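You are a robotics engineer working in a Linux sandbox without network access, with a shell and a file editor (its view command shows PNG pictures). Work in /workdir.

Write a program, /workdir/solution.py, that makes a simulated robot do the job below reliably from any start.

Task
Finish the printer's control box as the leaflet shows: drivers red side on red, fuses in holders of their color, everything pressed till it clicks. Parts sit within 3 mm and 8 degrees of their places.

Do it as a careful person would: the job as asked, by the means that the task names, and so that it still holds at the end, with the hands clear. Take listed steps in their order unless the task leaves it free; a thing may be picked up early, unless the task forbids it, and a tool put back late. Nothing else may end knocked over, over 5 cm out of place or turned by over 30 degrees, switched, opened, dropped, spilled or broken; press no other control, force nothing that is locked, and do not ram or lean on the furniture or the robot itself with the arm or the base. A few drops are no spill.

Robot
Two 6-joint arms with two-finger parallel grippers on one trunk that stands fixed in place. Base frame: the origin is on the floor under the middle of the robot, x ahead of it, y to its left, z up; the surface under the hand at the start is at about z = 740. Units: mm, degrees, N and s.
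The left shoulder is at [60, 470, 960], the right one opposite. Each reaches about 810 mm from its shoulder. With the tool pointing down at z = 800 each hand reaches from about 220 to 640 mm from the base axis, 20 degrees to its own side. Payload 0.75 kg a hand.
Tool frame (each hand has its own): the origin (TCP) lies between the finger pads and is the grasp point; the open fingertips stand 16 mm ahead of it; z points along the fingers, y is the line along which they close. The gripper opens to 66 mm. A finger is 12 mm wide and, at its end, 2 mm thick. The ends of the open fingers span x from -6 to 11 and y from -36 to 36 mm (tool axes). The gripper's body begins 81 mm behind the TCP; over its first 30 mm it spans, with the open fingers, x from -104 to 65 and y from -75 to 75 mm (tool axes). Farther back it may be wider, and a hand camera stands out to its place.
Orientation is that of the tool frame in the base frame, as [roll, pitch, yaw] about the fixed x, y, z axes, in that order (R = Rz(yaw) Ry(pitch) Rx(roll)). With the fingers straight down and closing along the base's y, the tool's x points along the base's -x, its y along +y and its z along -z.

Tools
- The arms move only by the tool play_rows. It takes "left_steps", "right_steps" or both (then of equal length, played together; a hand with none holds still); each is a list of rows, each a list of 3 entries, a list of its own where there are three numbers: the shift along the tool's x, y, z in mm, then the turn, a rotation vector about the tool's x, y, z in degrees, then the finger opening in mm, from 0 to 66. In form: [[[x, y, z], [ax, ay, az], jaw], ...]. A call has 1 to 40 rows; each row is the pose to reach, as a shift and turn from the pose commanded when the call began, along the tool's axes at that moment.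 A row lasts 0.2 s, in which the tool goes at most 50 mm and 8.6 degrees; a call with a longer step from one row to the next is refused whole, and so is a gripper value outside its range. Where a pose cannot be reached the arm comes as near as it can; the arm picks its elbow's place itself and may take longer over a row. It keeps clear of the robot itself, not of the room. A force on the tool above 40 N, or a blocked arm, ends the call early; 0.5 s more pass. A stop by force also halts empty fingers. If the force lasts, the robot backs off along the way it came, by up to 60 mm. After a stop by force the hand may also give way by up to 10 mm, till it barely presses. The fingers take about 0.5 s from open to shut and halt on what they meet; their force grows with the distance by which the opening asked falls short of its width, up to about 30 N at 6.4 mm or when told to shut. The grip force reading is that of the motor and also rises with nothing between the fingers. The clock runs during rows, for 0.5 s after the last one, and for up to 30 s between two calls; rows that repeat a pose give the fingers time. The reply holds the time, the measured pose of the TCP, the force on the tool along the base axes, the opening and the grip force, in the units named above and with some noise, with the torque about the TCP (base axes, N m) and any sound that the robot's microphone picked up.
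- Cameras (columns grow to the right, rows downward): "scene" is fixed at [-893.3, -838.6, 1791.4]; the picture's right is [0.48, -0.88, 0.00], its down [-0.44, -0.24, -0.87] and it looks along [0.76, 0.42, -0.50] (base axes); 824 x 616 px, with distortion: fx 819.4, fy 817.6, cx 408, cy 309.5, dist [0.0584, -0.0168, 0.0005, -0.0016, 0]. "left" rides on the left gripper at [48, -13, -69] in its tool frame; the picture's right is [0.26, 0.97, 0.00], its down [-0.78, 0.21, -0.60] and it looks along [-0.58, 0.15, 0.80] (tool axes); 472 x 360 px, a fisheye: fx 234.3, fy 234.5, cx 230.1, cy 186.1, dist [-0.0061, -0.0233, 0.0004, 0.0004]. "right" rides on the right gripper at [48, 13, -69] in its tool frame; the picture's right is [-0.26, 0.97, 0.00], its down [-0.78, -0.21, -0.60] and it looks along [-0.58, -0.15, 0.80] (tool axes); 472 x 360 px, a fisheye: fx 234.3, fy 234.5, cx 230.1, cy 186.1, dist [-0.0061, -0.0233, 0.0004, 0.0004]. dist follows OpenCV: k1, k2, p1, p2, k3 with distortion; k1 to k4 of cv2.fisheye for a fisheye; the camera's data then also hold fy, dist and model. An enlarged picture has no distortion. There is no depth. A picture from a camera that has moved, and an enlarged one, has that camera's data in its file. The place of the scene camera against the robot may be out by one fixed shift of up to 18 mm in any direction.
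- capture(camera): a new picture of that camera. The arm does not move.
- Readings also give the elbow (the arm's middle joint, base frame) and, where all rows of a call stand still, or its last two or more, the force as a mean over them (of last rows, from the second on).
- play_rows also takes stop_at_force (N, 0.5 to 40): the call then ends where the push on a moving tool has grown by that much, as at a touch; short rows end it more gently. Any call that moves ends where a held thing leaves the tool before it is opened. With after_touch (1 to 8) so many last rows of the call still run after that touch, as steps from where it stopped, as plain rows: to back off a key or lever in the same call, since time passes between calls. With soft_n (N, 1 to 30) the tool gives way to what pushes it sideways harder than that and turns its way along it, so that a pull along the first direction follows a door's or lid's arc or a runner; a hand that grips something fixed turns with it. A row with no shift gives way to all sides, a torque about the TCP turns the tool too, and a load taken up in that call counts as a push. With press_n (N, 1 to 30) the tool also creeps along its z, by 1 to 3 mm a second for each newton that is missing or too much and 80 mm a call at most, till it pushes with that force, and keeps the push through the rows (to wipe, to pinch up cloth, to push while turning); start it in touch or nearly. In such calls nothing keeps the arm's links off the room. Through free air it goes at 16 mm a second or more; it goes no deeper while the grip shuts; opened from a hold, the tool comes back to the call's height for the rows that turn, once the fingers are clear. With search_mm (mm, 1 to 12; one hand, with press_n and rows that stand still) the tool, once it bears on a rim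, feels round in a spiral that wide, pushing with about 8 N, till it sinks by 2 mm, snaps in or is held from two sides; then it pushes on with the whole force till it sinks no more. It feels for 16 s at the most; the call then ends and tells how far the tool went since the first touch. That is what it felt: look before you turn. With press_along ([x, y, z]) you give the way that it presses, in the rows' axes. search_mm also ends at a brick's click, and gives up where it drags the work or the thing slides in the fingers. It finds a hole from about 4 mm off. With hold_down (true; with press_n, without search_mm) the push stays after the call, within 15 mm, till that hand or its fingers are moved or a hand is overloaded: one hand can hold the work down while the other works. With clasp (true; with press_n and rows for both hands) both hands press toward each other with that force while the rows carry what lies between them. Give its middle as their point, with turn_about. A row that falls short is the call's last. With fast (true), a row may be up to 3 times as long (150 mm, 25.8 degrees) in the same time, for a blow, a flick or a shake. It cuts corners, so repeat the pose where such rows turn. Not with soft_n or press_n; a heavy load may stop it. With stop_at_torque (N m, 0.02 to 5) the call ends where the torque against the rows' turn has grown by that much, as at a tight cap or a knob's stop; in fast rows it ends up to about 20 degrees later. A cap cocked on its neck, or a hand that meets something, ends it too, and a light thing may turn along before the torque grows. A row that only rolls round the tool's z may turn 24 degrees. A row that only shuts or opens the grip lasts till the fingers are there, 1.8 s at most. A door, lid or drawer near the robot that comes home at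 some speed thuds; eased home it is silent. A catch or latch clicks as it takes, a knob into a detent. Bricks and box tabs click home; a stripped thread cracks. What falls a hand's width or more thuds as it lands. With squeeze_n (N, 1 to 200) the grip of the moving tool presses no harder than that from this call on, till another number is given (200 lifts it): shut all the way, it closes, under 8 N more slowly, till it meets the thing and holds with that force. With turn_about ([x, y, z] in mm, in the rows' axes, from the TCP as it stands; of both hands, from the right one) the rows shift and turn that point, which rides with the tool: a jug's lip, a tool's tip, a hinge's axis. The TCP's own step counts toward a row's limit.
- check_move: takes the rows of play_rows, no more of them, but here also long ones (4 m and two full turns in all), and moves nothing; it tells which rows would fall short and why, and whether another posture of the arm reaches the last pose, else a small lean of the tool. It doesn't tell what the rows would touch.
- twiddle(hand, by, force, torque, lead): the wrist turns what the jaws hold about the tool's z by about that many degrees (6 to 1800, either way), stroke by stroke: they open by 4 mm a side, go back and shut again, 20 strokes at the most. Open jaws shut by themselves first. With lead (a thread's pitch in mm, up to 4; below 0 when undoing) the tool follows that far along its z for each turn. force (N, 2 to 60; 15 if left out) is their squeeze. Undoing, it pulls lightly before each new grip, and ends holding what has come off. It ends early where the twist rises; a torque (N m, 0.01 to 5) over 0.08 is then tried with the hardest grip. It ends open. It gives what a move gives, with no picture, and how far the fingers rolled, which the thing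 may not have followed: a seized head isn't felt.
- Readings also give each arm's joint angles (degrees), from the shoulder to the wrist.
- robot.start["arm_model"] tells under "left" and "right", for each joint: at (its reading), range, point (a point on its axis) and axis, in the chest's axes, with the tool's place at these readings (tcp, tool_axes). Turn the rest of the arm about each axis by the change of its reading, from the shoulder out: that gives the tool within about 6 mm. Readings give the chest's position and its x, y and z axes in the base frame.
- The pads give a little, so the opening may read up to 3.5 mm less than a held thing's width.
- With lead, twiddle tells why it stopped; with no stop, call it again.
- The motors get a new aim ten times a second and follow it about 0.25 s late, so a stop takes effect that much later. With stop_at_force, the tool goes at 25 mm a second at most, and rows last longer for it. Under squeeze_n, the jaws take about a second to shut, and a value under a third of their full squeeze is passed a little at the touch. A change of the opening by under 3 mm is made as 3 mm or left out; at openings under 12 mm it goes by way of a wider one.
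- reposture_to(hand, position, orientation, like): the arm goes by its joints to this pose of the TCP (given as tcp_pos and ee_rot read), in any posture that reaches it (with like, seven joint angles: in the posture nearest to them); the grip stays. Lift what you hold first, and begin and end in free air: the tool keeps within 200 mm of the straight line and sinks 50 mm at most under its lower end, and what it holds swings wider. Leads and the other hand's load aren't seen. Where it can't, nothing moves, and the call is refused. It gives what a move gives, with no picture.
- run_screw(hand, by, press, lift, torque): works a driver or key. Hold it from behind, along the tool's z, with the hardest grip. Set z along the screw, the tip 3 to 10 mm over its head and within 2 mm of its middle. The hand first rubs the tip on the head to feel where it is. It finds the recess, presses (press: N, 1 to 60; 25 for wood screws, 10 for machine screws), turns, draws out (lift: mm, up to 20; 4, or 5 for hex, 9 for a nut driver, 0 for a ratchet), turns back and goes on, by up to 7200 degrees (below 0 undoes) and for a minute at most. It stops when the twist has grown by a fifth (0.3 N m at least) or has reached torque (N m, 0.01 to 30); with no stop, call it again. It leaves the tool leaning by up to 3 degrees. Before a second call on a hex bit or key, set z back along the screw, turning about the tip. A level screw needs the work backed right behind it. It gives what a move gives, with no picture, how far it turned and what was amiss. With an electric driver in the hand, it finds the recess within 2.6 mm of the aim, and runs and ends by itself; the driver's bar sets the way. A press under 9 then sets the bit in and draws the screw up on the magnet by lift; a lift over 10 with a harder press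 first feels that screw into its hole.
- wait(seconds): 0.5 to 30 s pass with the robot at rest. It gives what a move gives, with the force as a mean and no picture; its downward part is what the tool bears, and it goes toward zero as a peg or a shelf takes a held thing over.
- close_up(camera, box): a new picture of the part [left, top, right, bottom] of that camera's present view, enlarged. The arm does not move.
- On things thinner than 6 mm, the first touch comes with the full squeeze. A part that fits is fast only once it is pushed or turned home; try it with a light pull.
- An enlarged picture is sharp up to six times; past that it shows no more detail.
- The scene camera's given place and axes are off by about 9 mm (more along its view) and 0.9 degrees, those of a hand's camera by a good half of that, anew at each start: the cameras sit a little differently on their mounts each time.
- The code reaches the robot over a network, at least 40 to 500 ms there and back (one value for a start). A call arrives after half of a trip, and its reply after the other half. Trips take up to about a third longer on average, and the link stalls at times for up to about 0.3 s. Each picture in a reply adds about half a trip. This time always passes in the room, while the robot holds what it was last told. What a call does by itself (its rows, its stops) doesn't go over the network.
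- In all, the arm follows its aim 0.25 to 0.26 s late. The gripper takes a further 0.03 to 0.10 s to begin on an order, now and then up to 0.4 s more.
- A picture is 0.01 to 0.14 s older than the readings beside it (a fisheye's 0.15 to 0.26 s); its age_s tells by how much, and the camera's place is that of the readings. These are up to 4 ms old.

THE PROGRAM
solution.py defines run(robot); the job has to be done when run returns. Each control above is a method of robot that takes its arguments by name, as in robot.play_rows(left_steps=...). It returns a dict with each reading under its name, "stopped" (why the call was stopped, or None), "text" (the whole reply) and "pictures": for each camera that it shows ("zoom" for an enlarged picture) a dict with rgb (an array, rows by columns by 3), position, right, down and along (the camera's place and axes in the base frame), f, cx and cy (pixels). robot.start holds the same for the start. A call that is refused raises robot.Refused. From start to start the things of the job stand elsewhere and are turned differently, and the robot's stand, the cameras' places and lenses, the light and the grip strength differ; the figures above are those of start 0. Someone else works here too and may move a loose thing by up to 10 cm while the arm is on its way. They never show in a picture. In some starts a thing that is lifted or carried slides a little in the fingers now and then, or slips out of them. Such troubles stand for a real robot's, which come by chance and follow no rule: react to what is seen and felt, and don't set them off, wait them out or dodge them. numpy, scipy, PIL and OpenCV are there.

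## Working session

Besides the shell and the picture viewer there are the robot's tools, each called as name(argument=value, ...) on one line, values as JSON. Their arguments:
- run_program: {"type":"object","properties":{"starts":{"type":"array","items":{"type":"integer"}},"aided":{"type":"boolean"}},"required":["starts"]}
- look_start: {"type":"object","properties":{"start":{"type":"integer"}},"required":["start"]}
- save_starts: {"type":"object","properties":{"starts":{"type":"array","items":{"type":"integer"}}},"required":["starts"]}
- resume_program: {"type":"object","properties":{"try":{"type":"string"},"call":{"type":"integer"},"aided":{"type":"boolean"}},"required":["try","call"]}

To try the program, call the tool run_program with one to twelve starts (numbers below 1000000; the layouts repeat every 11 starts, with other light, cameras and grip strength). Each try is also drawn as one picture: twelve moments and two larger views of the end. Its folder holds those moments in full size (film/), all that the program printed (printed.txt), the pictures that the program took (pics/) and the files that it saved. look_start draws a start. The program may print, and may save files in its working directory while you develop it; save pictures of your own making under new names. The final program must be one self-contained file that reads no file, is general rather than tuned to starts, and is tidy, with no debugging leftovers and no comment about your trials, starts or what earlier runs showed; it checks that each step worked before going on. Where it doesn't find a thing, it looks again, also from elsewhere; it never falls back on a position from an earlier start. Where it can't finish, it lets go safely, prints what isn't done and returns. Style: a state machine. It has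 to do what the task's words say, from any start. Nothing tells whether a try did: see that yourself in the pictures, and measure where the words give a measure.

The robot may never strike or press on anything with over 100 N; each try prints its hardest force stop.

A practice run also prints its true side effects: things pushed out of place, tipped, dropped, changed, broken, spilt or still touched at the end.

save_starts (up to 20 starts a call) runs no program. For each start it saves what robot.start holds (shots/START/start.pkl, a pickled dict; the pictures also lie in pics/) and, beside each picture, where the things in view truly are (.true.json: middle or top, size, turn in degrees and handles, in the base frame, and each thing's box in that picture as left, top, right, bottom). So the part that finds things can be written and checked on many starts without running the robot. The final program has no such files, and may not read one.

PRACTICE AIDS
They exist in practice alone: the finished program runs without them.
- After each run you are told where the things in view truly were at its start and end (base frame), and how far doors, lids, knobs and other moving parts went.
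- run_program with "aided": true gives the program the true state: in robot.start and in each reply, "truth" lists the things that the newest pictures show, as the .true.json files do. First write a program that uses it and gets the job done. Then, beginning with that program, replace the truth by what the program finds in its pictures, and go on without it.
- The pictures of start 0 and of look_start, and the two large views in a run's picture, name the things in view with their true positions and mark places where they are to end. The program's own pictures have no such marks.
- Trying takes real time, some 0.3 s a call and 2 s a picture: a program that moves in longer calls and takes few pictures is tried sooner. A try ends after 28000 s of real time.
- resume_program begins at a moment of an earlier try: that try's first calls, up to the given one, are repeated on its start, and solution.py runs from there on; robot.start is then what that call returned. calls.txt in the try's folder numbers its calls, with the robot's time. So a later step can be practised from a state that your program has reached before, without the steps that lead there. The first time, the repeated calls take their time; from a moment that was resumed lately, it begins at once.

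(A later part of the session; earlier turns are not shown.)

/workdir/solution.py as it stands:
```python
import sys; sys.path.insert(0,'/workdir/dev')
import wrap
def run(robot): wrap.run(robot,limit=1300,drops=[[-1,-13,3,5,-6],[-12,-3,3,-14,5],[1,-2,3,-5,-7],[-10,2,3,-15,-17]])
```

run_program(starts=[123,124,125,126,127,128,129,130], aided=true)

```text
start 123: the program ran to its end; ended at 1514 s after 606 calls; force stops 0; side effects: none; picture: runs/049_start123/film.png
truly, at the start (base frame, mm): control box middle [547.0, 0.0, 784.0], turned -90.0 degrees; stepper driver middle [581.0, -128.0, 747.0], turned 20.0 degrees; stepper driver middle [310.0, 141.0, 747.0], turned -142.0 degrees; stepper driver middle [361.0, 56.0, 747.0], turned -167.0 degrees; stepper driver middle [622.0, 125.0, 747.0], turned 121.0 degrees; red fuse middle [613.0, 270.0, 743.0], turned -52.0 degrees; yellow fuse middle [478.0, 201.0, 743.0], turned 172.0 degrees; box cover middle [546.0, -393.0, 768.0], turned -96.0 degrees; menu knob middle [345.0, 0.0, 749.0], turned 99.0 degrees
truly, at the end (base frame, mm): control box middle [417.0, -160.0, 784.0], turned -102.0 degrees; yellow fuse middle [423.0, -232.0, 798.0], turned 79.0 degrees; box cover middle [417.0, -160.0, 808.0], turned -103.0 degrees; menu knob middle [373.0, -212.0, 828.0], turned 93.0 degrees
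c268 align: the right hand has lost the driver
c328 audit: the driver has left its seat
c451 align: the right hand has lost the yellow fuse
end c606 left 0 catches 8 real 2856

start 124: the program ran to its end; ended at 1801 s after 730 calls; force stops 0; side effects: none; picture: runs/049_start124/film.png
truly, at the start (base frame, mm): control box middle [531.0, -99.0, 784.0], turned 75.0 degrees; stepper driver middle [401.0, 172.0, 747.0], turned -53.0 degrees; stepper driver middle [379.0, -76.0, 747.0], turned -139.0 degrees; stepper driver middle [336.0, 53.0, 747.0], turned 111.0 degrees; stepper driver middle [417.0, 50.0, 747.0], turned 153.0 degrees; red fuse middle [580.0, -232.0, 743.0], turned 111.0 degrees; yellow fuse middle [421.0, 105.0, 743.0], turned 110.0 degrees; box cover middle [530.0, -371.0, 768.0], turned -25.0 degrees; menu knob middle [371.0, -156.0, 749.0], turned 95.0 degrees; fuse rack middle [647.0, 105.0, 746.0], turned -90.0 degrees
truly, at the end (base frame, mm): control box middle [374.0, -103.0, 784.0], turned 68.0 degrees; yellow fuse middle [379.0, -31.0, 798.0], turned 67.0 degrees; box cover middle [374.0, -103.0, 808.0], turned 68.0 degrees; menu knob middle [425.0, -59.0, 828.0], turned 33.0 degrees
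c179 audit: the driver has left its seat
c302 align: the right hand has lost the driver
c373 align: the right hand has lost the driver
c562 audit: the box is not where it was
c575 audit: the yellow fuse has left its seat
c697 release: the right hand stopped: stopped in row 6 (right hand): the held thing left the tool; the commanded pose is now the measured one
end c730 left 0 catches 8 real 3305

start 125: the program ran to its end; ended at 1499 s after 605 calls; force stops 0; side effects: none; picture: runs/049_start125/film.png
truly, at the start (base frame, mm): control box middle [555.0, -6.0, 784.0], turned -7.0 degrees; stepper driver middle [585.0, 391.0, 747.0], turned 8.0 degrees; stepper driver middle [470.0, 272.0, 747.0], turned 56.0 degrees; stepper driver middle [392.0, 126.0, 747.0], turned -59.0 degrees; stepper driver middle [453.0, 120.0, 747.0], turned 126.0 degrees; red fuse middle [492.0, 318.0, 743.0], turned -119.0 degrees; yellow fuse middle [581.0, 220.0, 743.0], turned 45.0 degrees; box cover middle [553.0, -211.0, 768.0], turned -102.0 degrees; menu knob middle [408.0, -92.0, 749.0], turned 123.0 degrees
truly, at the end (base frame, mm): control box middle [392.0, -149.0, 784.0], turned -5.0 degrees; yellow fuse middle [463.0, -134.0, 798.0], turned -7.0 degrees; box cover middle [392.0, -149.0, 808.0], turned -5.0 degrees; menu knob middle [449.0, -185.0, 828.0], turned 138.0 degrees
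c307 align: the right hand has lost the driver
c358 audit: the driver has left its seat
c489 align: the right hand has lost the yellow fuse
end c605 left 0 catches 8 real 2830

start 126: the program ran to its end; ended at 1688 s after 700 calls; force stops 0; side effects: none; picture: runs/049_start126/film.png
truly, at the start (base frame, mm): control box middle [477.0, 75.0, 784.0], turned -99.0 degrees; stepper driver middle [628.0, 420.0, 747.0], turned 148.0 degrees; stepper driver middle [588.0, 377.0, 747.0], turned 83.0 degrees; stepper driver middle [388.0, 380.0, 747.0], turned -20.0 degrees; stepper driver middle [612.0, 127.0, 747.0], turned 103.0 degrees; red fuse middle [631.0, 56.0, 743.0], turned 109.0 degrees; yellow fuse middle [617.0, 258.0, 743.0], turned -94.0 degrees; box cover middle [525.0, -169.0, 768.0], turned -77.0 degrees; menu knob middle [280.0, -40.0, 749.0], turned -115.0 degrees; fuse rack middle [647.0, 305.0, 746.0], turned -90.0 degrees
truly, at the end (base frame, mm): control box middle [390.0, -157.0, 784.0], turned -100.0 degrees; yellow fuse middle [399.0, -229.0, 798.0], turned -100.0 degrees; box cover middle [390.0, -157.0, 808.0], turned -100.0 degrees; menu knob middle [349.0, -211.0, 828.0], turned -48.0 degrees; fuse rack middle [649.0, 305.0, 746.0], turned -87.0 degrees
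c306 align: the right hand has lost the driver
c358 audit: the driver has left its seat
c417 hand_over: the right hand closed to 0.0 mm, not 5.9 mm
c429 hand_over: the right hand closed to 13.8 mm, not 5.9 mm
c501 pick: the left hand closed to 23.2 mm, not 18.4 mm
c515 hand_over: the yellow fuse can't be handed over as it is held
c517 hand_over: the yellow fuse can't be handed over as it is held
c561 align: the right hand has lost the yellow fuse
end c700 left 0 catches 8 real 2922

start 127: the program ran to its end; ended at 1825 s after 796 calls; force stops 0; side effects: none; picture: runs/049_start127/film.png
truly, at the start (base frame, mm): control box middle [391.0, -71.0, 784.0], turned -35.0 degrees; stepper driver middle [512.0, 93.0, 747.0], turned 105.0 degrees; stepper driver middle [464.0, 201.0, 747.0], turned 63.0 degrees; stepper driver middle [551.0, 108.0, 747.0], turned -177.0 degrees; stepper driver middle [554.0, 177.0, 747.0], turned -151.0 degrees; red fuse middle [562.0, 30.0, 743.0], turned -40.0 degrees; yellow fuse middle [465.0, 77.0, 743.0], turned -103.0 degrees; box cover middle [647.0, -108.0, 768.0], turned 99.0 degrees; menu knob middle [448.0, -246.0, 749.0], turned 59.0 degrees
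truly, at the end (base frame, mm): control box middle [335.0, 0.0, 784.0], turned 26.0 degrees; stepper driver middle [320.0, 17.0, 800.0], turned 25.0 degrees; stepper driver middle [269.0, -7.0, 800.0], turned 26.0 degrees; stepper driver middle [345.0, 29.0, 800.0], turned 25.0 degrees; stepper driver middle [294.0, 5.0, 800.0], turned 25.0 degrees; red fuse middle [368.0, 40.0, 798.0], turned -156.0 degrees; yellow fuse middle [322.0, 371.0, 743.0], turned 166.0 degrees; box cover middle [647.0, -108.0, 768.0], turned 99.0 degrees; menu knob middle [448.0, -246.0, 749.0], turned 59.0 degrees
c126 audit: the driver has left its seat
c262 align: the right hand has lost the driver
c328 align: the right hand has lost the driver
c531 audit: the box is not where it was
c544 audit: the yellow fuse has left its seat
c569 hand_over: the yellow fuse can't be handed over as it is held
c571 hand_over: the yellow fuse can't be handed over as it is held
c594 hand_over: the yellow fuse can't be handed over as it is held
c596 hand_over: the yellow fuse can't be handed over as it is held
c618 hand_over: the yellow fuse can't be handed over as it is held
c620 hand_over: the yellow fuse can't be handed over as it is held
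c639 hand_over: the yellow fuse can't be handed over as it is held
c641 hand_over: the yellow fuse can't be handed over as it is held
c663 hand_over: the yellow fuse can't be handed over as it is held
c665 hand_over: the yellow fuse can't be handed over as it is held
c686 hand_over: the yellow fuse can't be handed over as it is held
c688 hand_over: the yellow fuse can't be handed over as it is held
c711 hand_over: the yellow fuse can't be handed over as it is held
c713 hand_over: the yellow fuse can't be handed over as it is held
c734 hand_over: the yellow fuse can't be handed over as it is held
c736 hand_over: the yellow fuse can't be handed over as it is held
c758 hand_over: the yellow fuse can't be handed over as it is held
c760 hand_over: the yellow fuse can't be handed over as it is held
c784 hand_over: the yellow fuse can't be handed over as it is held
end c796 left 3 catches 5 real 3165

start 128: the program ran to its end; ended at 1868 s after 767 calls; force stops 0; side effects: none; picture: runs/049_start128/film.png
truly, at the start (base frame, mm): control box middle [596.0, 125.0, 784.0], turned 160.0 degrees; stepper driver middle [524.0, -7.0, 747.0], turned -109.0 degrees; stepper driver middle [401.0, 171.0, 747.0], turned -122.0 degrees; stepper driver middle [524.0, 338.0, 747.0], turned 165.0 degrees; stepper driver middle [627.0, 328.0, 747.0], turned -164.0 degrees; red fuse middle [670.0, 422.0, 743.0], turned 114.0 degrees; yellow fuse middle [564.0, 290.0, 743.0], turned -96.0 degrees; box cover middle [599.0, -141.0, 768.0], turned 4.0 degrees; menu knob middle [472.0, -71.0, 749.0], turned 0.0 degrees
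truly, at the end (base frame, mm): control box middle [443.0, 226.0, 784.0], turned 159.0 degrees; box cover middle [443.0, 226.0, 808.0], turned 159.0 degrees; menu knob middle [398.0, 276.0, 828.0], turned 49.0 degrees
c335 align: the left hand has lost the driver
c418 audit: the driver has left its seat
c583 align: the left hand has lost the yellow fuse
end c767 left 0 catches 8 real 3187

start 129: the program ran to its end; ended at 2679 s after 1163 calls; force stops 0; side effects: none; picture: runs/049_start129/film.png
truly, at the start (base frame, mm): control box middle [538.0, 22.0, 784.0], turned 7.0 degrees; stepper driver middle [444.0, 215.0, 747.0], turned 54.0 degrees; stepper driver middle [531.0, 205.0, 747.0], turned 87.0 degrees; stepper driver middle [344.0, 87.0, 747.0], turned -130.0 degrees; stepper driver middle [544.0, 155.0, 747.0], turned -30.0 degrees; red fuse middle [637.0, 197.0, 743.0], turned -52.0 degrees; yellow fuse middle [493.0, 140.0, 743.0], turned 21.0 degrees; box cover middle [510.0, -222.0, 768.0], turned -103.0 degrees; menu knob middle [326.0, -43.0, 749.0], turned -67.0 degrees; fuse rack middle [647.0, 305.0, 746.0], turned -90.0 degrees
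truly, at the end (base frame, mm): control box middle [397.0, -273.0, 784.0], turned -14.0 degrees; box cover middle [397.0, -273.0, 808.0], turned -15.0 degrees; menu knob middle [448.0, -318.0, 828.0], turned -85.0 degrees; fuse rack middle [647.0, 305.0, 746.0], turned -90.0 degrees
c164 audit: the driver has left its seat
c281 align: the right hand has lost the driver
c290 pick: the driver is not where it was
c299 pick: the driver is not where it was
c366 align: the right hand has lost the driver
c465 pick: the red fuse is not where it was
c573 release: the box has come in the way
c599 audit: the driver has left its seat
c1110 release: the box has come in the way
end c1163 left 0 catches 8 real 4318

start 130: the program ran to its end; ended at 1927 s after 834 calls; force stops 0; side effects: none; picture: runs/049_start130/film.png
truly, at the start (base frame, mm): control box middle [568.0, -65.0, 784.0], turned -53.0 degrees; stepper driver middle [554.0, 107.0, 747.0], turned -141.0 degrees; stepper driver middle [312.0, 98.0, 747.0], turned -93.0 degrees; stepper driver middle [538.0, 211.0, 747.0], turned 18.0 degrees; stepper driver middle [615.0, 234.0, 747.0], turned -65.0 degrees; red fuse middle [426.0, 42.0, 743.0], turned 123.0 degrees; yellow fuse middle [479.0, 143.0, 743.0], turned -136.0 degrees; box cover middle [581.0, -317.0, 768.0], turned -106.0 degrees; menu knob middle [403.0, -240.0, 749.0], turned 122.0 degrees; fuse rack middle [647.0, 155.0, 746.0], turned -90.0 degrees
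truly, at the end (base frame, mm): control box middle [342.0, 34.0, 784.0], turned 24.0 degrees; stepper driver middle [327.0, 52.0, 800.0], turned 22.0 degrees; stepper driver middle [275.0, 29.0, 800.0], turned 24.0 degrees; stepper driver middle [352.0, 63.0, 800.0], turned 23.0 degrees; stepper driver middle [301.0, 40.0, 800.0], turned 24.0 degrees; red fuse middle [376.0, 73.0, 798.0], turned -156.0 degrees; yellow fuse middle [494.0, 184.0, 743.0], turned -27.0 degrees; box cover middle [581.0, -317.0, 768.0], turned -106.0 degrees; menu knob middle [403.0, -240.0, 749.0], turned 122.0 degrees
c80 pick: the driver is not where it was
c128 release: the right hand stopped: stopped in row 14 (right hand): the held thing left the tool; the commanded pose is now the measured one
c238 hand_over: the driver can't be handed over as it is held
c240 hand_over: the driver can't be handed over as it is held
c270 align: the right hand has lost the driver
c373 align: the right hand has lost the driver
c524 release: the box has come in the way
c531 offer: the yellow fuse can't reach its seat as it is held
c533 offer: the yellow fuse can't reach its seat as it is held
c535 offer: the yellow fuse can't reach its seat as it is held
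c622 hand_over: the yellow fuse can't be handed over as it is held
c624 hand_over: the yellow fuse can't be handed over as it is held
c627 set_down: the left hand stopped: stopped in row 1 (left hand): the held thing left the tool; the commanded pose is now the measured one
c675 hand_over: the yellow fuse can't be handed over as it is held
c677 hand_over: the yellow fuse can't be handed over as it is held
c698 hand_over: the yellow fuse can't be handed over as it is held
c700 hand_over: the yellow fuse can't be handed over as it is held
c725 hand_over: the yellow fuse can't be handed over as it is held
c727 hand_over: the yellow fuse can't be handed over as it is held
c750 hand_over: the yellow fuse can't be handed over as it is held
c752 hand_over: the yellow fuse can't be handed over as it is held
c774 hand_over: the yellow fuse can't be handed over as it is held
c776 hand_over: the yellow fuse can't be handed over as it is held
c798 hand_over: the yellow fuse can't be handed over as it is held
c800 hand_over: the yellow fuse can't be handed over as it is held
c822 hand_over: the yellow fuse can't be handed over as it is held
end c834 left 3 catches 5 real 3319
```

```bash
cd /workdir; ls; ls src; wc -l src/*; cat build.sh
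```

```text
build.sh
data
dev
marks
pics
runs
shots
solution.py
solution_039.py
src
src_031
src_036
src_037
src_038
src_039
src_044
src_048
start0
__pycache__
a_geometry.py
b_shapes.py
c_vision.py
d_arm.py
e_bench.py
f_plan.py
g_job.py
      0 src/__pycache__
     78 src/a_geometry.py
    224 src/b_shapes.py
    295 src/c_vision.py
    303 src/d_arm.py
    200 src/e_bench.py
    335 src/f_plan.py
    650 src/g_job.py
   2085 total
#!/bin/bash
# concatenates src into dev/prog.py (importable); with "final" also into solution.py
cd /workdir; cat src/[a-z]_*.py > dev/prog.py
[ "$1" = final ] && cp dev/prog.py solution.py
exit 0
```

```bash
cd /workdir; cat src/g_job.py
```

```text
# ---------------------------------------------------------------------------------------------
# The job, as a state machine: each state is a method that does one step and names the next
# ---------------------------------------------------------------------------------------------

SEEN = 0.44         # the least agreement at which a model counts as found in a picture
LOOSE = (3, 3, 3, 5, 5, 5)                  # how far a fit may stray, along and about each axis
FLAT = (1.5, 1.5, 0.1, 0.05, 0.05, 0.7)     # the same for a thing that can only slide
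UPRIGHT = (0.1, 0.1, 3, 0.5, 0.5, 0.3)      # and for one that can only rise
TROUBLES_A_STEP = 25                        # after which a step is given up
TABLE_GRID = lattice(np.arange(185, FULL_DEPTH, 2.5), np.arange(-620, 620, 2.5), [0]).reshape(496, -1, 3)
DECK_GRID = lattice(np.arange(-96, 96, 1.5), np.arange(-66, 66, 1.5), [0]).reshape(88, -1, 3)
NEAR_GRID = lattice(np.arange(-72, 73, 6), np.arange(-72, 73, 6), [TABLE + 30]).reshape(25, -1, 3)
TUMBLED = [turn(*vector) for vector in Rotation.random(900, 0).as_rotvec(degrees=True)]
LOOKOUTS = [(480, 60, 15), (290, 60, 0), (300, 330, 0), (520, 330, 15)]    # x, y to the arm's side, tilt


class Job:
    def __init__(self, robot):
        self.link = Link(robot)
        self.hands = Hand(self.link, "left"), Hand(self.link, "right")
        self.bench = Bench()
        self.planner = Planner(self.bench, self.hands)
        self.calibrated = False
        self.clue = None        # where a thing was last seen that is now missed
        self.grasp = None       # the grasp under way
        self.slide = None       # by how much the box is to be slid
        self.discord = 0 * UP   # by how much the fitter and the helper differ on where the box is
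        self.seat = None        # where on the box the part in the fitter's hand belongs
        self.standing = False   # whether it stood there already when it was gripped
        self.troubles = 0       # since the last step was done; each new grasp counts as half of one
        self.retries = 0        # with the same part in hand
        self.skipped = []
        self.firm = []          # the steps that were pressed again since the last click, and were home already

    def run(self):
        state = self.wake
        while state:
            state = self.advance(state)
        undone = [kind.name for kind, _ in self.skipped + self.bench.steps]
        print(f"Not fitted: {', '.join(undone)}." if undone else "The control box is finished.")

    def advance(self, state):
        try:
            return state()
        except Trouble as trouble:
            print(f"{state.__name__}: {trouble}")
            self.troubles += 1
            self.planner.unrest = 0.1 + 0.4 * min(self.troubles, 8)
            if self.troubles < 2 * TROUBLES_A_STEP:
                return self.recover
            return self.finish if self.troubles < 2 * TROUBLES_A_STEP + 5 else None

    # Moving about

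    @property
    def holder(self):
        """The hand that carries something."""
        return next((hand for hand in (self.planner.fitter, self.planner.helper) if hand.load), None)

    def go(self, hand, goal, jaw=66):
        """Travel to a pose, and set the fingers there if they are empty."""
        if goal is None:
            raise Trouble(f"no place for the {hand.side} hand")
        hand.play(self.planner.route(hand, goal), None if hand.load else jaw, rest=3)
        hand.settle()

    def park(self, hand):
        if length(hand.pose[:3, 3] - hand.home[:3, 3]) > 40:
            self.go(hand, hand.home)

    def go_alone(self, hand, goal, jaw=66):
        self.park(self.planner.other(hand))
        self.go(hand, goal, jaw)

    def close_on(self, grasp, goal):
        """Go in from a little way back and shut the fingers; they must meet what was expected."""
        hand, width = grasp.hand, grasp.grip.width
        on_box = grasp.thing in self.bench.things and self.bench.bears(grasp.thing.shape, grasp.thing.pose)
        for back in (20, 5) if on_box else (20,):
            hand.line_up(backed(goal, back), goal[:3, 2], 0.9)
        hand.glide(goal)
        short = gap(hand.pose, goal)[2]
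        if short > 1 + on_box:
            hand.glide(goal)
            if gap(hand.pose, goal)[2] > max(short - 0.6, 1):
                hand.relax()
        hand.grip(0)
        least, most = (0.5 * width, grasp.opening - 2) if grasp.use == "move" else (0.75 * width - 1, 1.15 * width + 2)
        if on_box:
            most = width + 2    # any wider, and the fingers have caught one of the box's own fittings
        if not least < hand.width < most:
            raise Trouble(f"the {hand.side} hand closed to {hand.width:.1f} mm, not {width:.1f} mm")

    def lift(self, hand):
        """Raise what was just gripped. If it stays down on the box, the fingers have caught the box too."""
        thing, height = hand.load, hand.pose[2, 3]
        hand.draw(35 * UP)
        if hand.pose[2, 3] < height + 10 and self.bench.bears(thing.shape, thing.pose):
            hand.relax()
            self.let_go(hand, 8)
            self.bench.add(thing)
            self.lose(thing, "does not come up")
        self.measure_hold(hand)

    def let_go(self, hand, spare=13):
        """Open the fingers clear of what they hold, and draw the hand back."""
        hand.load = None
        hand.grip(hand.width + spare)
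        hand.draw(-STANDOFF * hand.pose[:3, 2])

    # Looking

    def screens(self, hand, *without):
        return self.bench.scene(*without) + self.bench.fixtures + self.planner.other(hand).solids(without=without)

    def missing(self):
        return self.bench.missing(*{hand.load for hand in self.hands if hand.load})

    def identify(self, view, thing, slack):
        """The best pose for a thing near its present one, at rest or leaning, and how well that agrees."""
        shape, others = thing.shape, [] if thing.kind is BOX_KIND else self.bench.scene(thing)

        def room(pose):
            return clearance(solid_hull(shape, pose), others) if others else np.inf

        def guesses(attitudes, count):
            return [pose for guess in likely_poses(shape, view, thing.middle, slack, attitudes, count)
                    for pose in landings(shape, guess, view.eye, others)
                    if room(pose) > -4.5 and view.exposure(shape, pose) > 0.4]

        def judged(poses, spread, doubt=0.0):
            if not poses:
                return thing.pose, 0
            pose, score = recognise(shape, view, poses, spread)
            sunk = min(room(pose), clearance(solid_hull(shape, pose), [TABLE_TOP])) < -4.5
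            if (sunk and not shape.large) or self.bench.is_fitted(thing.kind, pose):
                return pose, 0
            return pose, score * min(2 * view.exposure(shape, pose), 1) - doubt

        if shape.large:
            spread = LOOSE if self.calibrated else np.multiply(LOOSE, (4, 4, 4, 1, 1, 1))
            pose = judged(guesses(thing.kind.attitudes, 4), spread)[0]
            return judged([pose, pose @ turn(z=180)], spread)
        found = [judged(guesses(thing.kind.attitudes, 8), LOOSE)]
        if found[0][1] < SEEN + 0.3 and room(thing.pose) < slack:
            leaning = [pose for pose in guesses(TUMBLED, 14) if room(pose) < 3]
            found.append(judged(leaning, (3, 3, 3, 12, 12, 12), 0.04))
        pose, score = max(found, key=lambda one: one[1])
        return thing.kind.right_way(pose, [view], 0) if score > SEEN else pose, score

    def examine(self, hand, thing):
        """Take a close look at a likely place, and note the thing if it is there."""
        size = thing.shape.radius
        view = hand.close_up(thing.middle, 1.3 * size + 12, self.screens(hand))
        pose, score = self.identify(view, thing, 0.4 * size + 6)
        if score > SEEN:
            thing.pose = self.bench.surfaced(thing.shape, pose, view.eye)
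            self.bench.add(thing)

    def scan_table(self, hand, kinds):
        """Take an overview, and examine each patch that has the colours of something missing."""
        overview = hand.overview()
        for kind in kinds:
            shape = self.bench.assembly() if kind is BOX_KIND else kind.shape
            grid = TABLE_GRID + (0, 0, TABLE + shape.middle[2])
            bare = cv2.erode(uncovered(self.screens(hand), overview.eye, grid).astype(np.uint8), np.ones((5, 5))) > 0
            evidence = overview.evidence(grid)[[PAINT[paint] for paint in self.bench.paints(kind)]].max(0)
            evidence *= (bare | (kind is COVER_KIND)) & (length(grid - overview.eye) < 400 + 2 * shape.radius)
            for point in peaks(evidence, grid, shape.radius, 1 if shape.large else 4 if kind is DRIVER_KIND else 2):
                if kind not in self.missing():
                    break
                thing, viewer = Thing(kind, shift(*point - shape.middle), shape), hand
                if shape.large:
                    rough = likely_poses(shape, overview, point, 0.7 * shape.radius, kind.attitudes, 1)[0]
                    thing.pose = landings(shape, rough, overview.eye, [])[0]
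                    viewer, pose = self.best_lookout(thing.top)
                    self.go_alone(viewer, pose)
                self.examine(viewer, thing)

    def scan_box(self, hand, kinds):
        """Look for small parts that have fallen into the box or onto it."""
        box = self.bench.box
        view = self.inspect(hand, box).behind(box.shape, box.pose)
        grid = carry(box.pose, DECK_GRID + (0, 0, self.bench.deck + 7))
        for kind in kinds:
            evidence = view.evidence(grid)[[PAINT[paint] for paint in kind.paints]].max(0)
            for point in peaks(evidence, grid, kind.shape.radius, 5):
                if kind in self.missing():
                    self.examine(hand, Thing(kind, shift(*point - kind.shape.middle), kind.shape))

    def lookouts(self, hand):
        return [shift(x, y * hand.outward, TABLE + 250) @ pointing(0, tilt) for x, y, tilt in LOOKOUTS]

    def lookouts_on(self, targets):
        """For each hand, the free and nearer first, a pose from which it looks down on these points, or None."""
        span = length(np.ptp(targets, axis=0))
        for hand in sorted(self.hands, key=lambda hand: (bool(hand.load), length(targets.mean(0) - hand.shoulder))):
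            yield hand, self.planner.vantage(hand, targets, (140 + span, 220 + span), (-10, 45), lambda p: 8 * p[2, 2])

    def best_lookout(self, targets):
        return next((pair for pair in self.lookouts_on(targets) if pair[1] is not None), (self.hands[0], None))

    def search_plan(self, small):
        """(scan, hand, pose) for each look: where the thing was last, all over the table, then from other sides."""
        around, box = lattice((-35, 35), (-35, 35), [TABLE + 60]), self.bench.box
        if self.clue is not None:
            looks = [(self.scan_table, around + self.clue * (1, 1, 0))]
            if small and box:
                looks.insert(int(length((self.clue - box.middle)[:2]) > 100), (self.scan_box, box.top))
            for pair in zip(*(self.lookouts_on(targets) for _, targets in looks)):
                yield from ((scan, *lookout) for (scan, _), lookout in zip(looks, pair))
        yield from ((self.scan_table, hand, pose) for hand in self.hands[::-1] for pose in self.lookouts(hand))
        for point in lattice((620, 420, 270), (0, -230, 230, -450, 450), [0]):
            yield self.scan_table, *self.best_lookout(around + point)

    def lose(self, thing, reason):
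        """Give up where a thing was believed to be, so that it is looked for anew."""
        self.bench.miss(thing)
        self.clue = thing.middle
        raise Trouble(f"the {thing.kind.name} {reason}")

    def look_out(self, hand, point):
        """Before the hand goes down on a place, see that nothing large has been moved there."""
        load = [(hand.load.shape, hand.pose @ hand.hold)] if hand.load else []
        view, grid = hand.overview(self.screens(hand) + load), NEAR_GRID + point * (1, 1, 0)
        evidence = view.evidence(grid) * uncovered(self.bench.scene(), view.eye, grid)
        for thing in self.bench.all(COVER_KIND) + self.bench.all(BOX_KIND):
            lead = evidence[PAINT[self.bench.paints(thing.kind)[0]]] - evidence[PAINT["black"]].clip(0)
            if cv2.erode(lead, np.ones((3, 3))).max() > 0.5:
                self.lose(thing, "has come in the way")

    def inspect(self, hand, thing, slack=10):
        """Measure anew where a thing lies; it may have been moved, or have fallen over. Gives the view."""
        shape, kind = thing.shape, thing.kind
        view = hand.close_up(thing.middle, shape.radius + slack + 3, self.screens(hand, thing))
        known, swing = (levelled(thing.pose), 0.5) if kind is BOX_KIND else (thing.pose, 4)
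        pose, score = follow(shape, known, view, slack, swing)
        as_expected = length(gap(known, pose)) < 6 if shape.large else self.bench.seat_under(kind, pose) is not None
        pose, score = kind.right_way(pose, [view]), score + (0.15 if as_expected else 0.03)
        if score < SEEN + 0.27 * (not shape.large):
            pose, score = max((pose, score), self.identify(view, thing, slack), key=lambda found: found[1])
        if score < SEEN or self.bench.is_fitted(kind, pose):
            self.lose(thing, "is not where it was")
        thing.pose = self.bench.surfaced(shape, pose, view.eye)
        return view

    def measure_hold(self, hand):
        """See how the load sits in the fingers."""
        shape, pose = hand.load.shape, hand.pose @ hand.hold
        view = hand.close_up(carry(pose, shape.middle), shape.radius + 9, self.screens(hand))
        swings = [hand.pose @ turn(y=pitch) @ turn(z=yaw) @ hand.hold
                  for pitch in range(-40, 41, 10) for yaw in (0, -15, 15)]
        if shape.large:
            swings = [turn(z=yaw) @ pose for yaw in range(-36, 37, 6)]
        pose, score = follow(shape, pose, view, 6 + shape.radius / 15, 4, swings)
        if score > SEEN - 0.1:
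            hand.hold = inverse(hand.pose) @ hand.load.kind.right_way(pose, [view])

    def sight_part(self, part):
        """Find the box in both hands' pictures, and then a small part in the two together."""
        box = self.bench.box
        centre = (part.pose[:3, 3] + (box.pose @ self.seat)[:3, 3]) / 2
        views = [hand.close_up(centre, 75 if part.kind is KNOB_KIND else 48, self.screens(hand, box, part))
                 for hand in (self.planner.fitter, self.planner.helper)]
        own, other = (view.behind(part.shape, part.pose) for view in views)
        seen, seen_score = follow(box.shape, levelled(shift(*-self.discord) @ box.pose), other, 8, 0.5)
        pose, score = follow(box.shape, levelled(shift(*self.discord) @ seen), own, 6, 0.5)
        if min(score, seen_score) < SEEN - 0.12:
            raise Trouble("the box can't be made out")
        box.pose, self.discord = pose, 0.6 * (pose - seen)[:3, 3]
< truncated lines 271-343 >
..., len(sightings) + 4

            def sameness(pose):
                return -min([length(hand.joints(pose) - q) for q in visited] + [110]) / 15

            while len(sightings) < wanted and len(visited) < 7:
                self.go_alone(hand, self.planner.vantage(hand, box.top, (230, 400), (-10, 42), sameness))
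                visited.append(hand.angles)
                view = hand.close_up(box.middle, box.shape.radius + 30, self.screens(hand, box))
                pose, score = follow(box.shape, box.pose, view, 45)
                if score > SEEN - 0.05:
                    sightings.append((hand, hand.angles, inverse(hand.pose) @ pose))
                    box.pose, misfits = calibrate_arms(self.hands, sightings)
        agreed = Counter(sighting[0] for sighting, misfit in zip(sightings, misfits) if misfit < 5)
        self.calibrated = all(agreed[hand] >= 3 for hand in self.hands)
        if not self.calibrated:
            self.bench.miss(box)
            raise Trouble("the sightings of the box don't agree")
        return self.search

    def choose(self):
        """Decide how to go on."""
        bench = self.bench
        if bench.steps and self.troubles > TROUBLES_A_STEP:
            self.skipped.append(bench.steps.pop(0))
            self.troubles = 0
        if self.link.catches < len(bench.fitted) and bench.box:
            return self.set_down if self.holder else self.audit
        if not bench.steps or (self.skipped and bench.steps[0][0] in (COVER_KIND, KNOB_KIND)):
            return self.finish
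        if not self.calibrated or not bench.box or not self.parts() or self.clue is not None:
            return self.search
        if self.holder is None:
            self.retries = 0
            return self.plan
        self.retries += 1
        if self.holder.load in self.parts() and self.grasp.use != "move":
            if self.holder is self.planner.fitter and self.retries <= 3:
                return self.offer
            if self.holder is self.planner.helper and self.retries <= 1:
                return self.hand_over
        return self.set_down

    def audit(self):
        """Fewer catches hold than parts were fitted: take up the step again whose part is gone, or stands highest."""
        bench, box = self.bench, self.bench.box
        hand, pose = self.best_lookout(box.top)
        self.go_alone(hand, pose)
        self.inspect(hand, box, 25)
        doubts = []
        for step in bench.fitted:
            (kind, seat), rest = step, bench.assembly(step)
            if any(step is other for other in self.firm) or (bench.closed and kind not in (COVER_KIND, KNOB_KIND)):
                continue
            view = hand.close_up((box.pose @ seat)[:3, 3], kind.shape.radius + 30, self.screens(hand, box))
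            pose = follow(rest, box.pose, view.behind(kind.shape, box.pose @ seat), 4, 0.5)[0]
            guesses = [pose @ seat @ shift(z=kind.snug + z) for z in (0, 2)]
            found, score = best_fit(kind.shape, pose @ seat, guesses, [view.behind(rest, pose)], UPRIGHT)
            doubts.append((score < SEEN, gap(pose @ seat, found)[2] - 10 * score, step))
        if not doubts:
            print("A catch was heard to let go, but all that can be seen is home.")
            self.link.catches = len(bench.fitted)
            return self.choose
        gone, _, step = max(doubts, key=lambda doubt: doubt[:2])
        part = Thing(step[0], box.pose @ step[1] @ shift(z=step[0].snug), step[0].shape)
        bench.unfit(step)
        bench.add(part)
        if gone:
            self.lose(part, "has left its seat")
        return self.choose

    def parts(self):
        """The parts, lying or held, that would do for the present step."""
        things = self.bench.things + [hand.load for hand in self.hands if hand.load]
        return [thing for thing in things if thing.kind in [kind for kind, _ in self.bench.steps[:1]]]

    def plan(self):
        """Decide what to take hold of: the box if it is out of reach, what is in its way, or the next part."""
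        planner, box = self.planner, self.bench.box
        parts = [part for part in self.parts() if part.middle[2] > TABLE + BOARD_TOP] or self.parts()
        self.troubles += 0.5
        if self.grasp is None:
            planner.assign_roles()
        self.slide = planner.slide()[1] if planner.overreach(box.pose) > 30 else None
        if self.slide is None:
            self.grasp = planner.next_grasp(parts)
        elif blockers := planner.in_the_way(self.slide):
            options = [planner.grasp(hand, thing, "move") for hand in self.hands for thing in blockers]
            self.grasp = min(options, key=lambda option: option[0])[1]
        else:
            self.grasp = planner.grasp(planner.fitter, box, "pull", self.leverage)[1]
        if self.grasp is None:
            self.lose(parts[0], "can't be got at")
        return self.pick

    def make_room(self):
        """A part that can't be seen or gripped may lie close behind the box, so slide the box off a little."""
        planner = self.planner
        self.slide = planner.slide(least=50)[1]
        if self.slide is None or planner.in_the_way(self.slide):
            return self.choose
        self.grasp = planner.grasp(planner.fitter, self.bench.box, "pull", self.leverage)[1]
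        return self.pick if self.grasp else self.choose

    def leverage(self, grasp):
        """A handle that is off the line through the box's middle would twist the box."""
        if grasp.use != "pull":
            return 0
        return abs(np.cross(grasp.pose[:3, 3] - grasp.thing.middle, unit(self.slide))[2]) / 6

    def pick(self):
        """Look at the thing from close by, and grip it."""
        hand, thing, use = self.grasp.hand, self.grasp.thing, self.grasp.use

        def detour(grasp):
            way = gap(hand.pose, backed(grasp.pose, STANDOFF))
            return min(length(way[:3]) / 10 + length(way[3:]) / 8, 4)

        self.go_alone(hand, backed(self.grasp.pose, STANDOFF), self.grasp.opening)
        if self.bench.bears(thing.shape, thing.pose):
            self.inspect(hand, self.bench.box)
        self.inspect(hand, thing)
        self.look_out(hand, self.grasp.pose[:3, 3])
        grasp = self.planner.grasp(hand, thing, use, lambda grasp: detour(grasp) + self.leverage(grasp))[1]
        if grasp is None:
            raise Trouble(f"the {thing.kind.name} can't be gripped as it lies")
        if detour(grasp) >= 4:
            self.go(hand, backed(grasp.pose, STANDOFF), grasp.opening)
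        self.grasp, hand.jaw = grasp, grasp.opening
        self.close_on(grasp, grasp.pose)
        hold = inverse(hand.pose) @ grasp.pose @ grasp.hold
        hand.hold = shift(y=-carry(hold, grasp.grip.centre)[1]) @ hold
        if use == "pull":
            return self.pull
        self.bench.things.remove(thing)
        hand.load, hand.held_width = thing, hand.width
        if use != "fit" or self.bench.seat_under(thing.kind, thing.pose) is None:
            self.lift(hand)
        return {"fit": self.offer, "pass": self.hand_over, "move": self.set_down}[use]

    def pull(self):
        """Slide the box over the table."""
        hand, box = self.planner.fitter, self.bench.box
        hand.draw(self.slide, force=12)
        hand.relax()
        box.pose = hand.pose @ hand.hold
        self.let_go(hand, self.grasp.opening - hand.width)
        self.inspect(hand, box, 25)
        return self.choose

    def set_down(self):
        """Put the load on a free spot, from where it can be taken well."""
        hand = self.holder
        thing = hand.load
        goal = self.planner.spot(hand, () if self.slide is None else self.planner.track(self.slide))
        self.go_alone(hand, None if goal is None else shift(z=HOVER) @ goal)
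        self.measure_hold(hand)
        self.look_out(hand, goal[:3, 3])
        goal = on_table(thing.shape, goal @ hand.hold) @ inverse(hand.hold)
        hand.line_up(shift(z=12) @ goal, -UP, 2, 2)
        hand.glide(shift(z=-1.5) @ goal, 3)
        hand.relax()
        thing.pose = hand.pose @ hand.hold
        self.bench.add(thing)
        self.let_go(hand)
        self.inspect(hand, thing, 15)
        return self.choose

    def hand_over(self):
        """The helper holds the part out, and the fitter takes it by its top."""
        fitter, helper = self.planner.fitter, self.planner.helper
        part, meeting = helper.load, self.planner.meeting(helper)
        if meeting is None:
            raise Trouble(f"the {part.kind.name} can't be handed over as it is held")
        giver, grasp = meeting
        self.go_alone(helper, giver)
        self.go(fitter, backed(helper.pose @ helper.hold @ grasp.pose, STANDOFF), grasp.opening)
        pose = helper.pose @ helper.hold
        view = fitter.close_up(carry(pose, part.shape.middle), part.shape.radius + 14, self.screens(fitter, part))
        pose, score = follow(part.shape, pose, view, 10)
        if score < SEEN - 0.1:
            raise Trouble(f"the fitter can't make out the {part.kind.name}")
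        self.close_on(grasp, pose @ grasp.pose)
        hold = inverse(fitter.pose) @ pose
        fitter.load, fitter.held_width = part, fitter.width
        fitter.hold = shift(y=-carry(hold, grasp.grip.centre)[1]) @ hold
        self.let_go(helper, 10)
        self.measure_hold(fitter)
        self.retries = 0
        return self.offer if carry(fitter.hold, grasp.grip.centre)[2] < 1.5 else self.set_down

    def offer(self):
        """Bring the part over its seat, and the helper's camera beside it."""
        planner, box = self.planner, self.bench.box
        fitter, helper, part = planner.fitter, planner.helper, planner.fitter.load
        part.pose = fitter.pose @ fitter.hold
        self.seat = self.bench.seat_under(part.kind, part.pose)
        self.standing, self.link.clicked = self.seat is not None, False
        if not self.standing:
            cost, self.seat = planner.seating(part, fitter.hold)
            if not np.isfinite(cost):
                raise Trouble(f"the {part.kind.name} can't reach its seat as it is held")
            lift = max(SHAFT_TOP + 18 - self.seat[2, 3], 85 * part.shape.large)
            self.go_alone(fitter, shift(z=lift) @ box.pose @ self.seat @ inverse(fitter.hold))
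        self.go(helper, planner.watch(part, box.pose @ self.seat))
        if not (self.standing and part.shape.large):
            self.inspect(helper, box, 12)
        return self.align

    def align(self):
        """Line the part up just above its seat, and lower it in; lift it again if it doesn't go."""
        fitter, box, part = self.planner.fitter, self.bench.box, self.planner.fitter.load
        kind = part.kind
        if self.standing:
            if self.stays_in(self.measure_seating(part)):
                return self.press
            self.standing = False
        elif kind is COVER_KIND:
            self.measure_seating(part)
        for attempt in range(9):
            goal = box.pose @ shift(z=kind.entry + (3 if attempt else 11)) @ self.seat @ inverse(fitter.hold)
            fitter.line_up(goal, -UP, 0.6 * kind.play if attempt else 2.5)
            miss = self.measure_seating(part)
            off = length(miss[:2]) + np.radians(abs(miss[5])) * min(part.shape.radius, 60) * 0.5
            if off < 0.85 * kind.play and length(miss[3:5]) < 2.5 and miss[2] < kind.entry + 7 and self.enter(miss[2]):
                return self.press
        raise Trouble(f"the {kind.name} can't be lined up")

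    def enter(self, height):
        """Lower the part by feel, and wiggle it if it catches on the rim. Tells whether it is in."""
        fitter, box, part = self.planner.fitter, self.bench.box, self.planner.fitter.load
        snug = part.kind.snug
        fitter.glide(shift(z=snug - 1.2 - height) @ fitter.pose, 2)
        miss = self.measure_seating(part)
        if miss[2] > snug + 1 and length(miss[:2]) < 2 * part.kind.play:
            start, (x, y) = fitter.angles, (box.pose @ self.seat)[:3, :2].T
            floor = fitter.pose[2, 3] + snug - 0.3 - miss[2]
            for way in (-unit(miss[0] * x + miss[1] * y), x, -x, y, -y):
                fitter.push(start, 6, 1.5 * way)
                if fitter.pose[2, 3] < floor:
                    break
            fitter.relax()
            miss = self.measure_seating(part)
        return self.stays_in(miss)

    def stays_in(self, miss):
        """Leave the part where it is if it has gone in as far as its catch, or else lift it off."""
        fitter, kind = self.planner.fitter, self.planner.fitter.load.kind
        inside = self.link.clicked or (miss[2] < kind.snug + 1.2 and length(miss[:2]) < kind.play + 0.5)
        if not inside:
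            fitter.draw(15 * UP)
        return inside

    def press(self):
        """Press harder and harder till it clicks."""
        fitter, part = self.planner.fitter, self.planner.fitter.load
        start = fitter.angles
        for force in (10, 16, 22, 28, 33, 38):
            fitter.push(start, force)
            if self.link.clicked:
                break
        fitter.relax()
        if not self.link.clicked and not self.standing:
            raise Trouble(f"the {part.kind.name} did not click")
        return self.release

    def release(self):
        """Let go, and see that the part has stayed home; from then on it belongs to the box."""
        fitter, bench, part = self.planner.fitter, self.bench, self.planner.fitter.load
        part.pose = bench.box.pose @ self.seat
        bench.add(part)
        self.let_go(fitter)
        height = self.measure_seating(part)[2]
        if height > 0.55 * part.kind.snug + 1.3 * self.link.clicked:
            raise Trouble(f"the {part.kind.name} stands {height:.1f} mm above its seat")
        self.firm = [] if self.link.clicked else self.firm + bench.steps[:1]
        bench.fit(part)
        self.troubles, self.planner.unrest = 0, 0.1
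        return self.choose

    def recover(self):
        """After a trouble: see what the hands still hold, get them clear, and go on from there."""
        self.link.call("wait", seconds=1.0)
        for hand in self.hands:
            if hand.slipped:
                self.clue, hand.load = carry(hand.pose @ hand.hold, hand.load.shape.middle), None
        if all(hand.load for hand in self.hands):
            self.planner.helper.load = None
        for hand in self.hands:
            if hand.load is None and hand.jaw == 0 and hand.width > 1:
                self.let_go(hand)
            elif clearance(hand.bulk(hand.angles), self.bench.obstacles() + [TABLE_TOP]) < 12:
                hand.draw(30 * UP)
            hand.settle()
        if self.holder:
            self.measure_hold(self.holder)
        return self.choose

    def finish(self):
        """Put down what is still held, and take the hands away."""
        if self.holder:
            self.set_down()
        for hand in self.hands:
            self.park(hand)


def run(robot):
    Job(robot).run()
```

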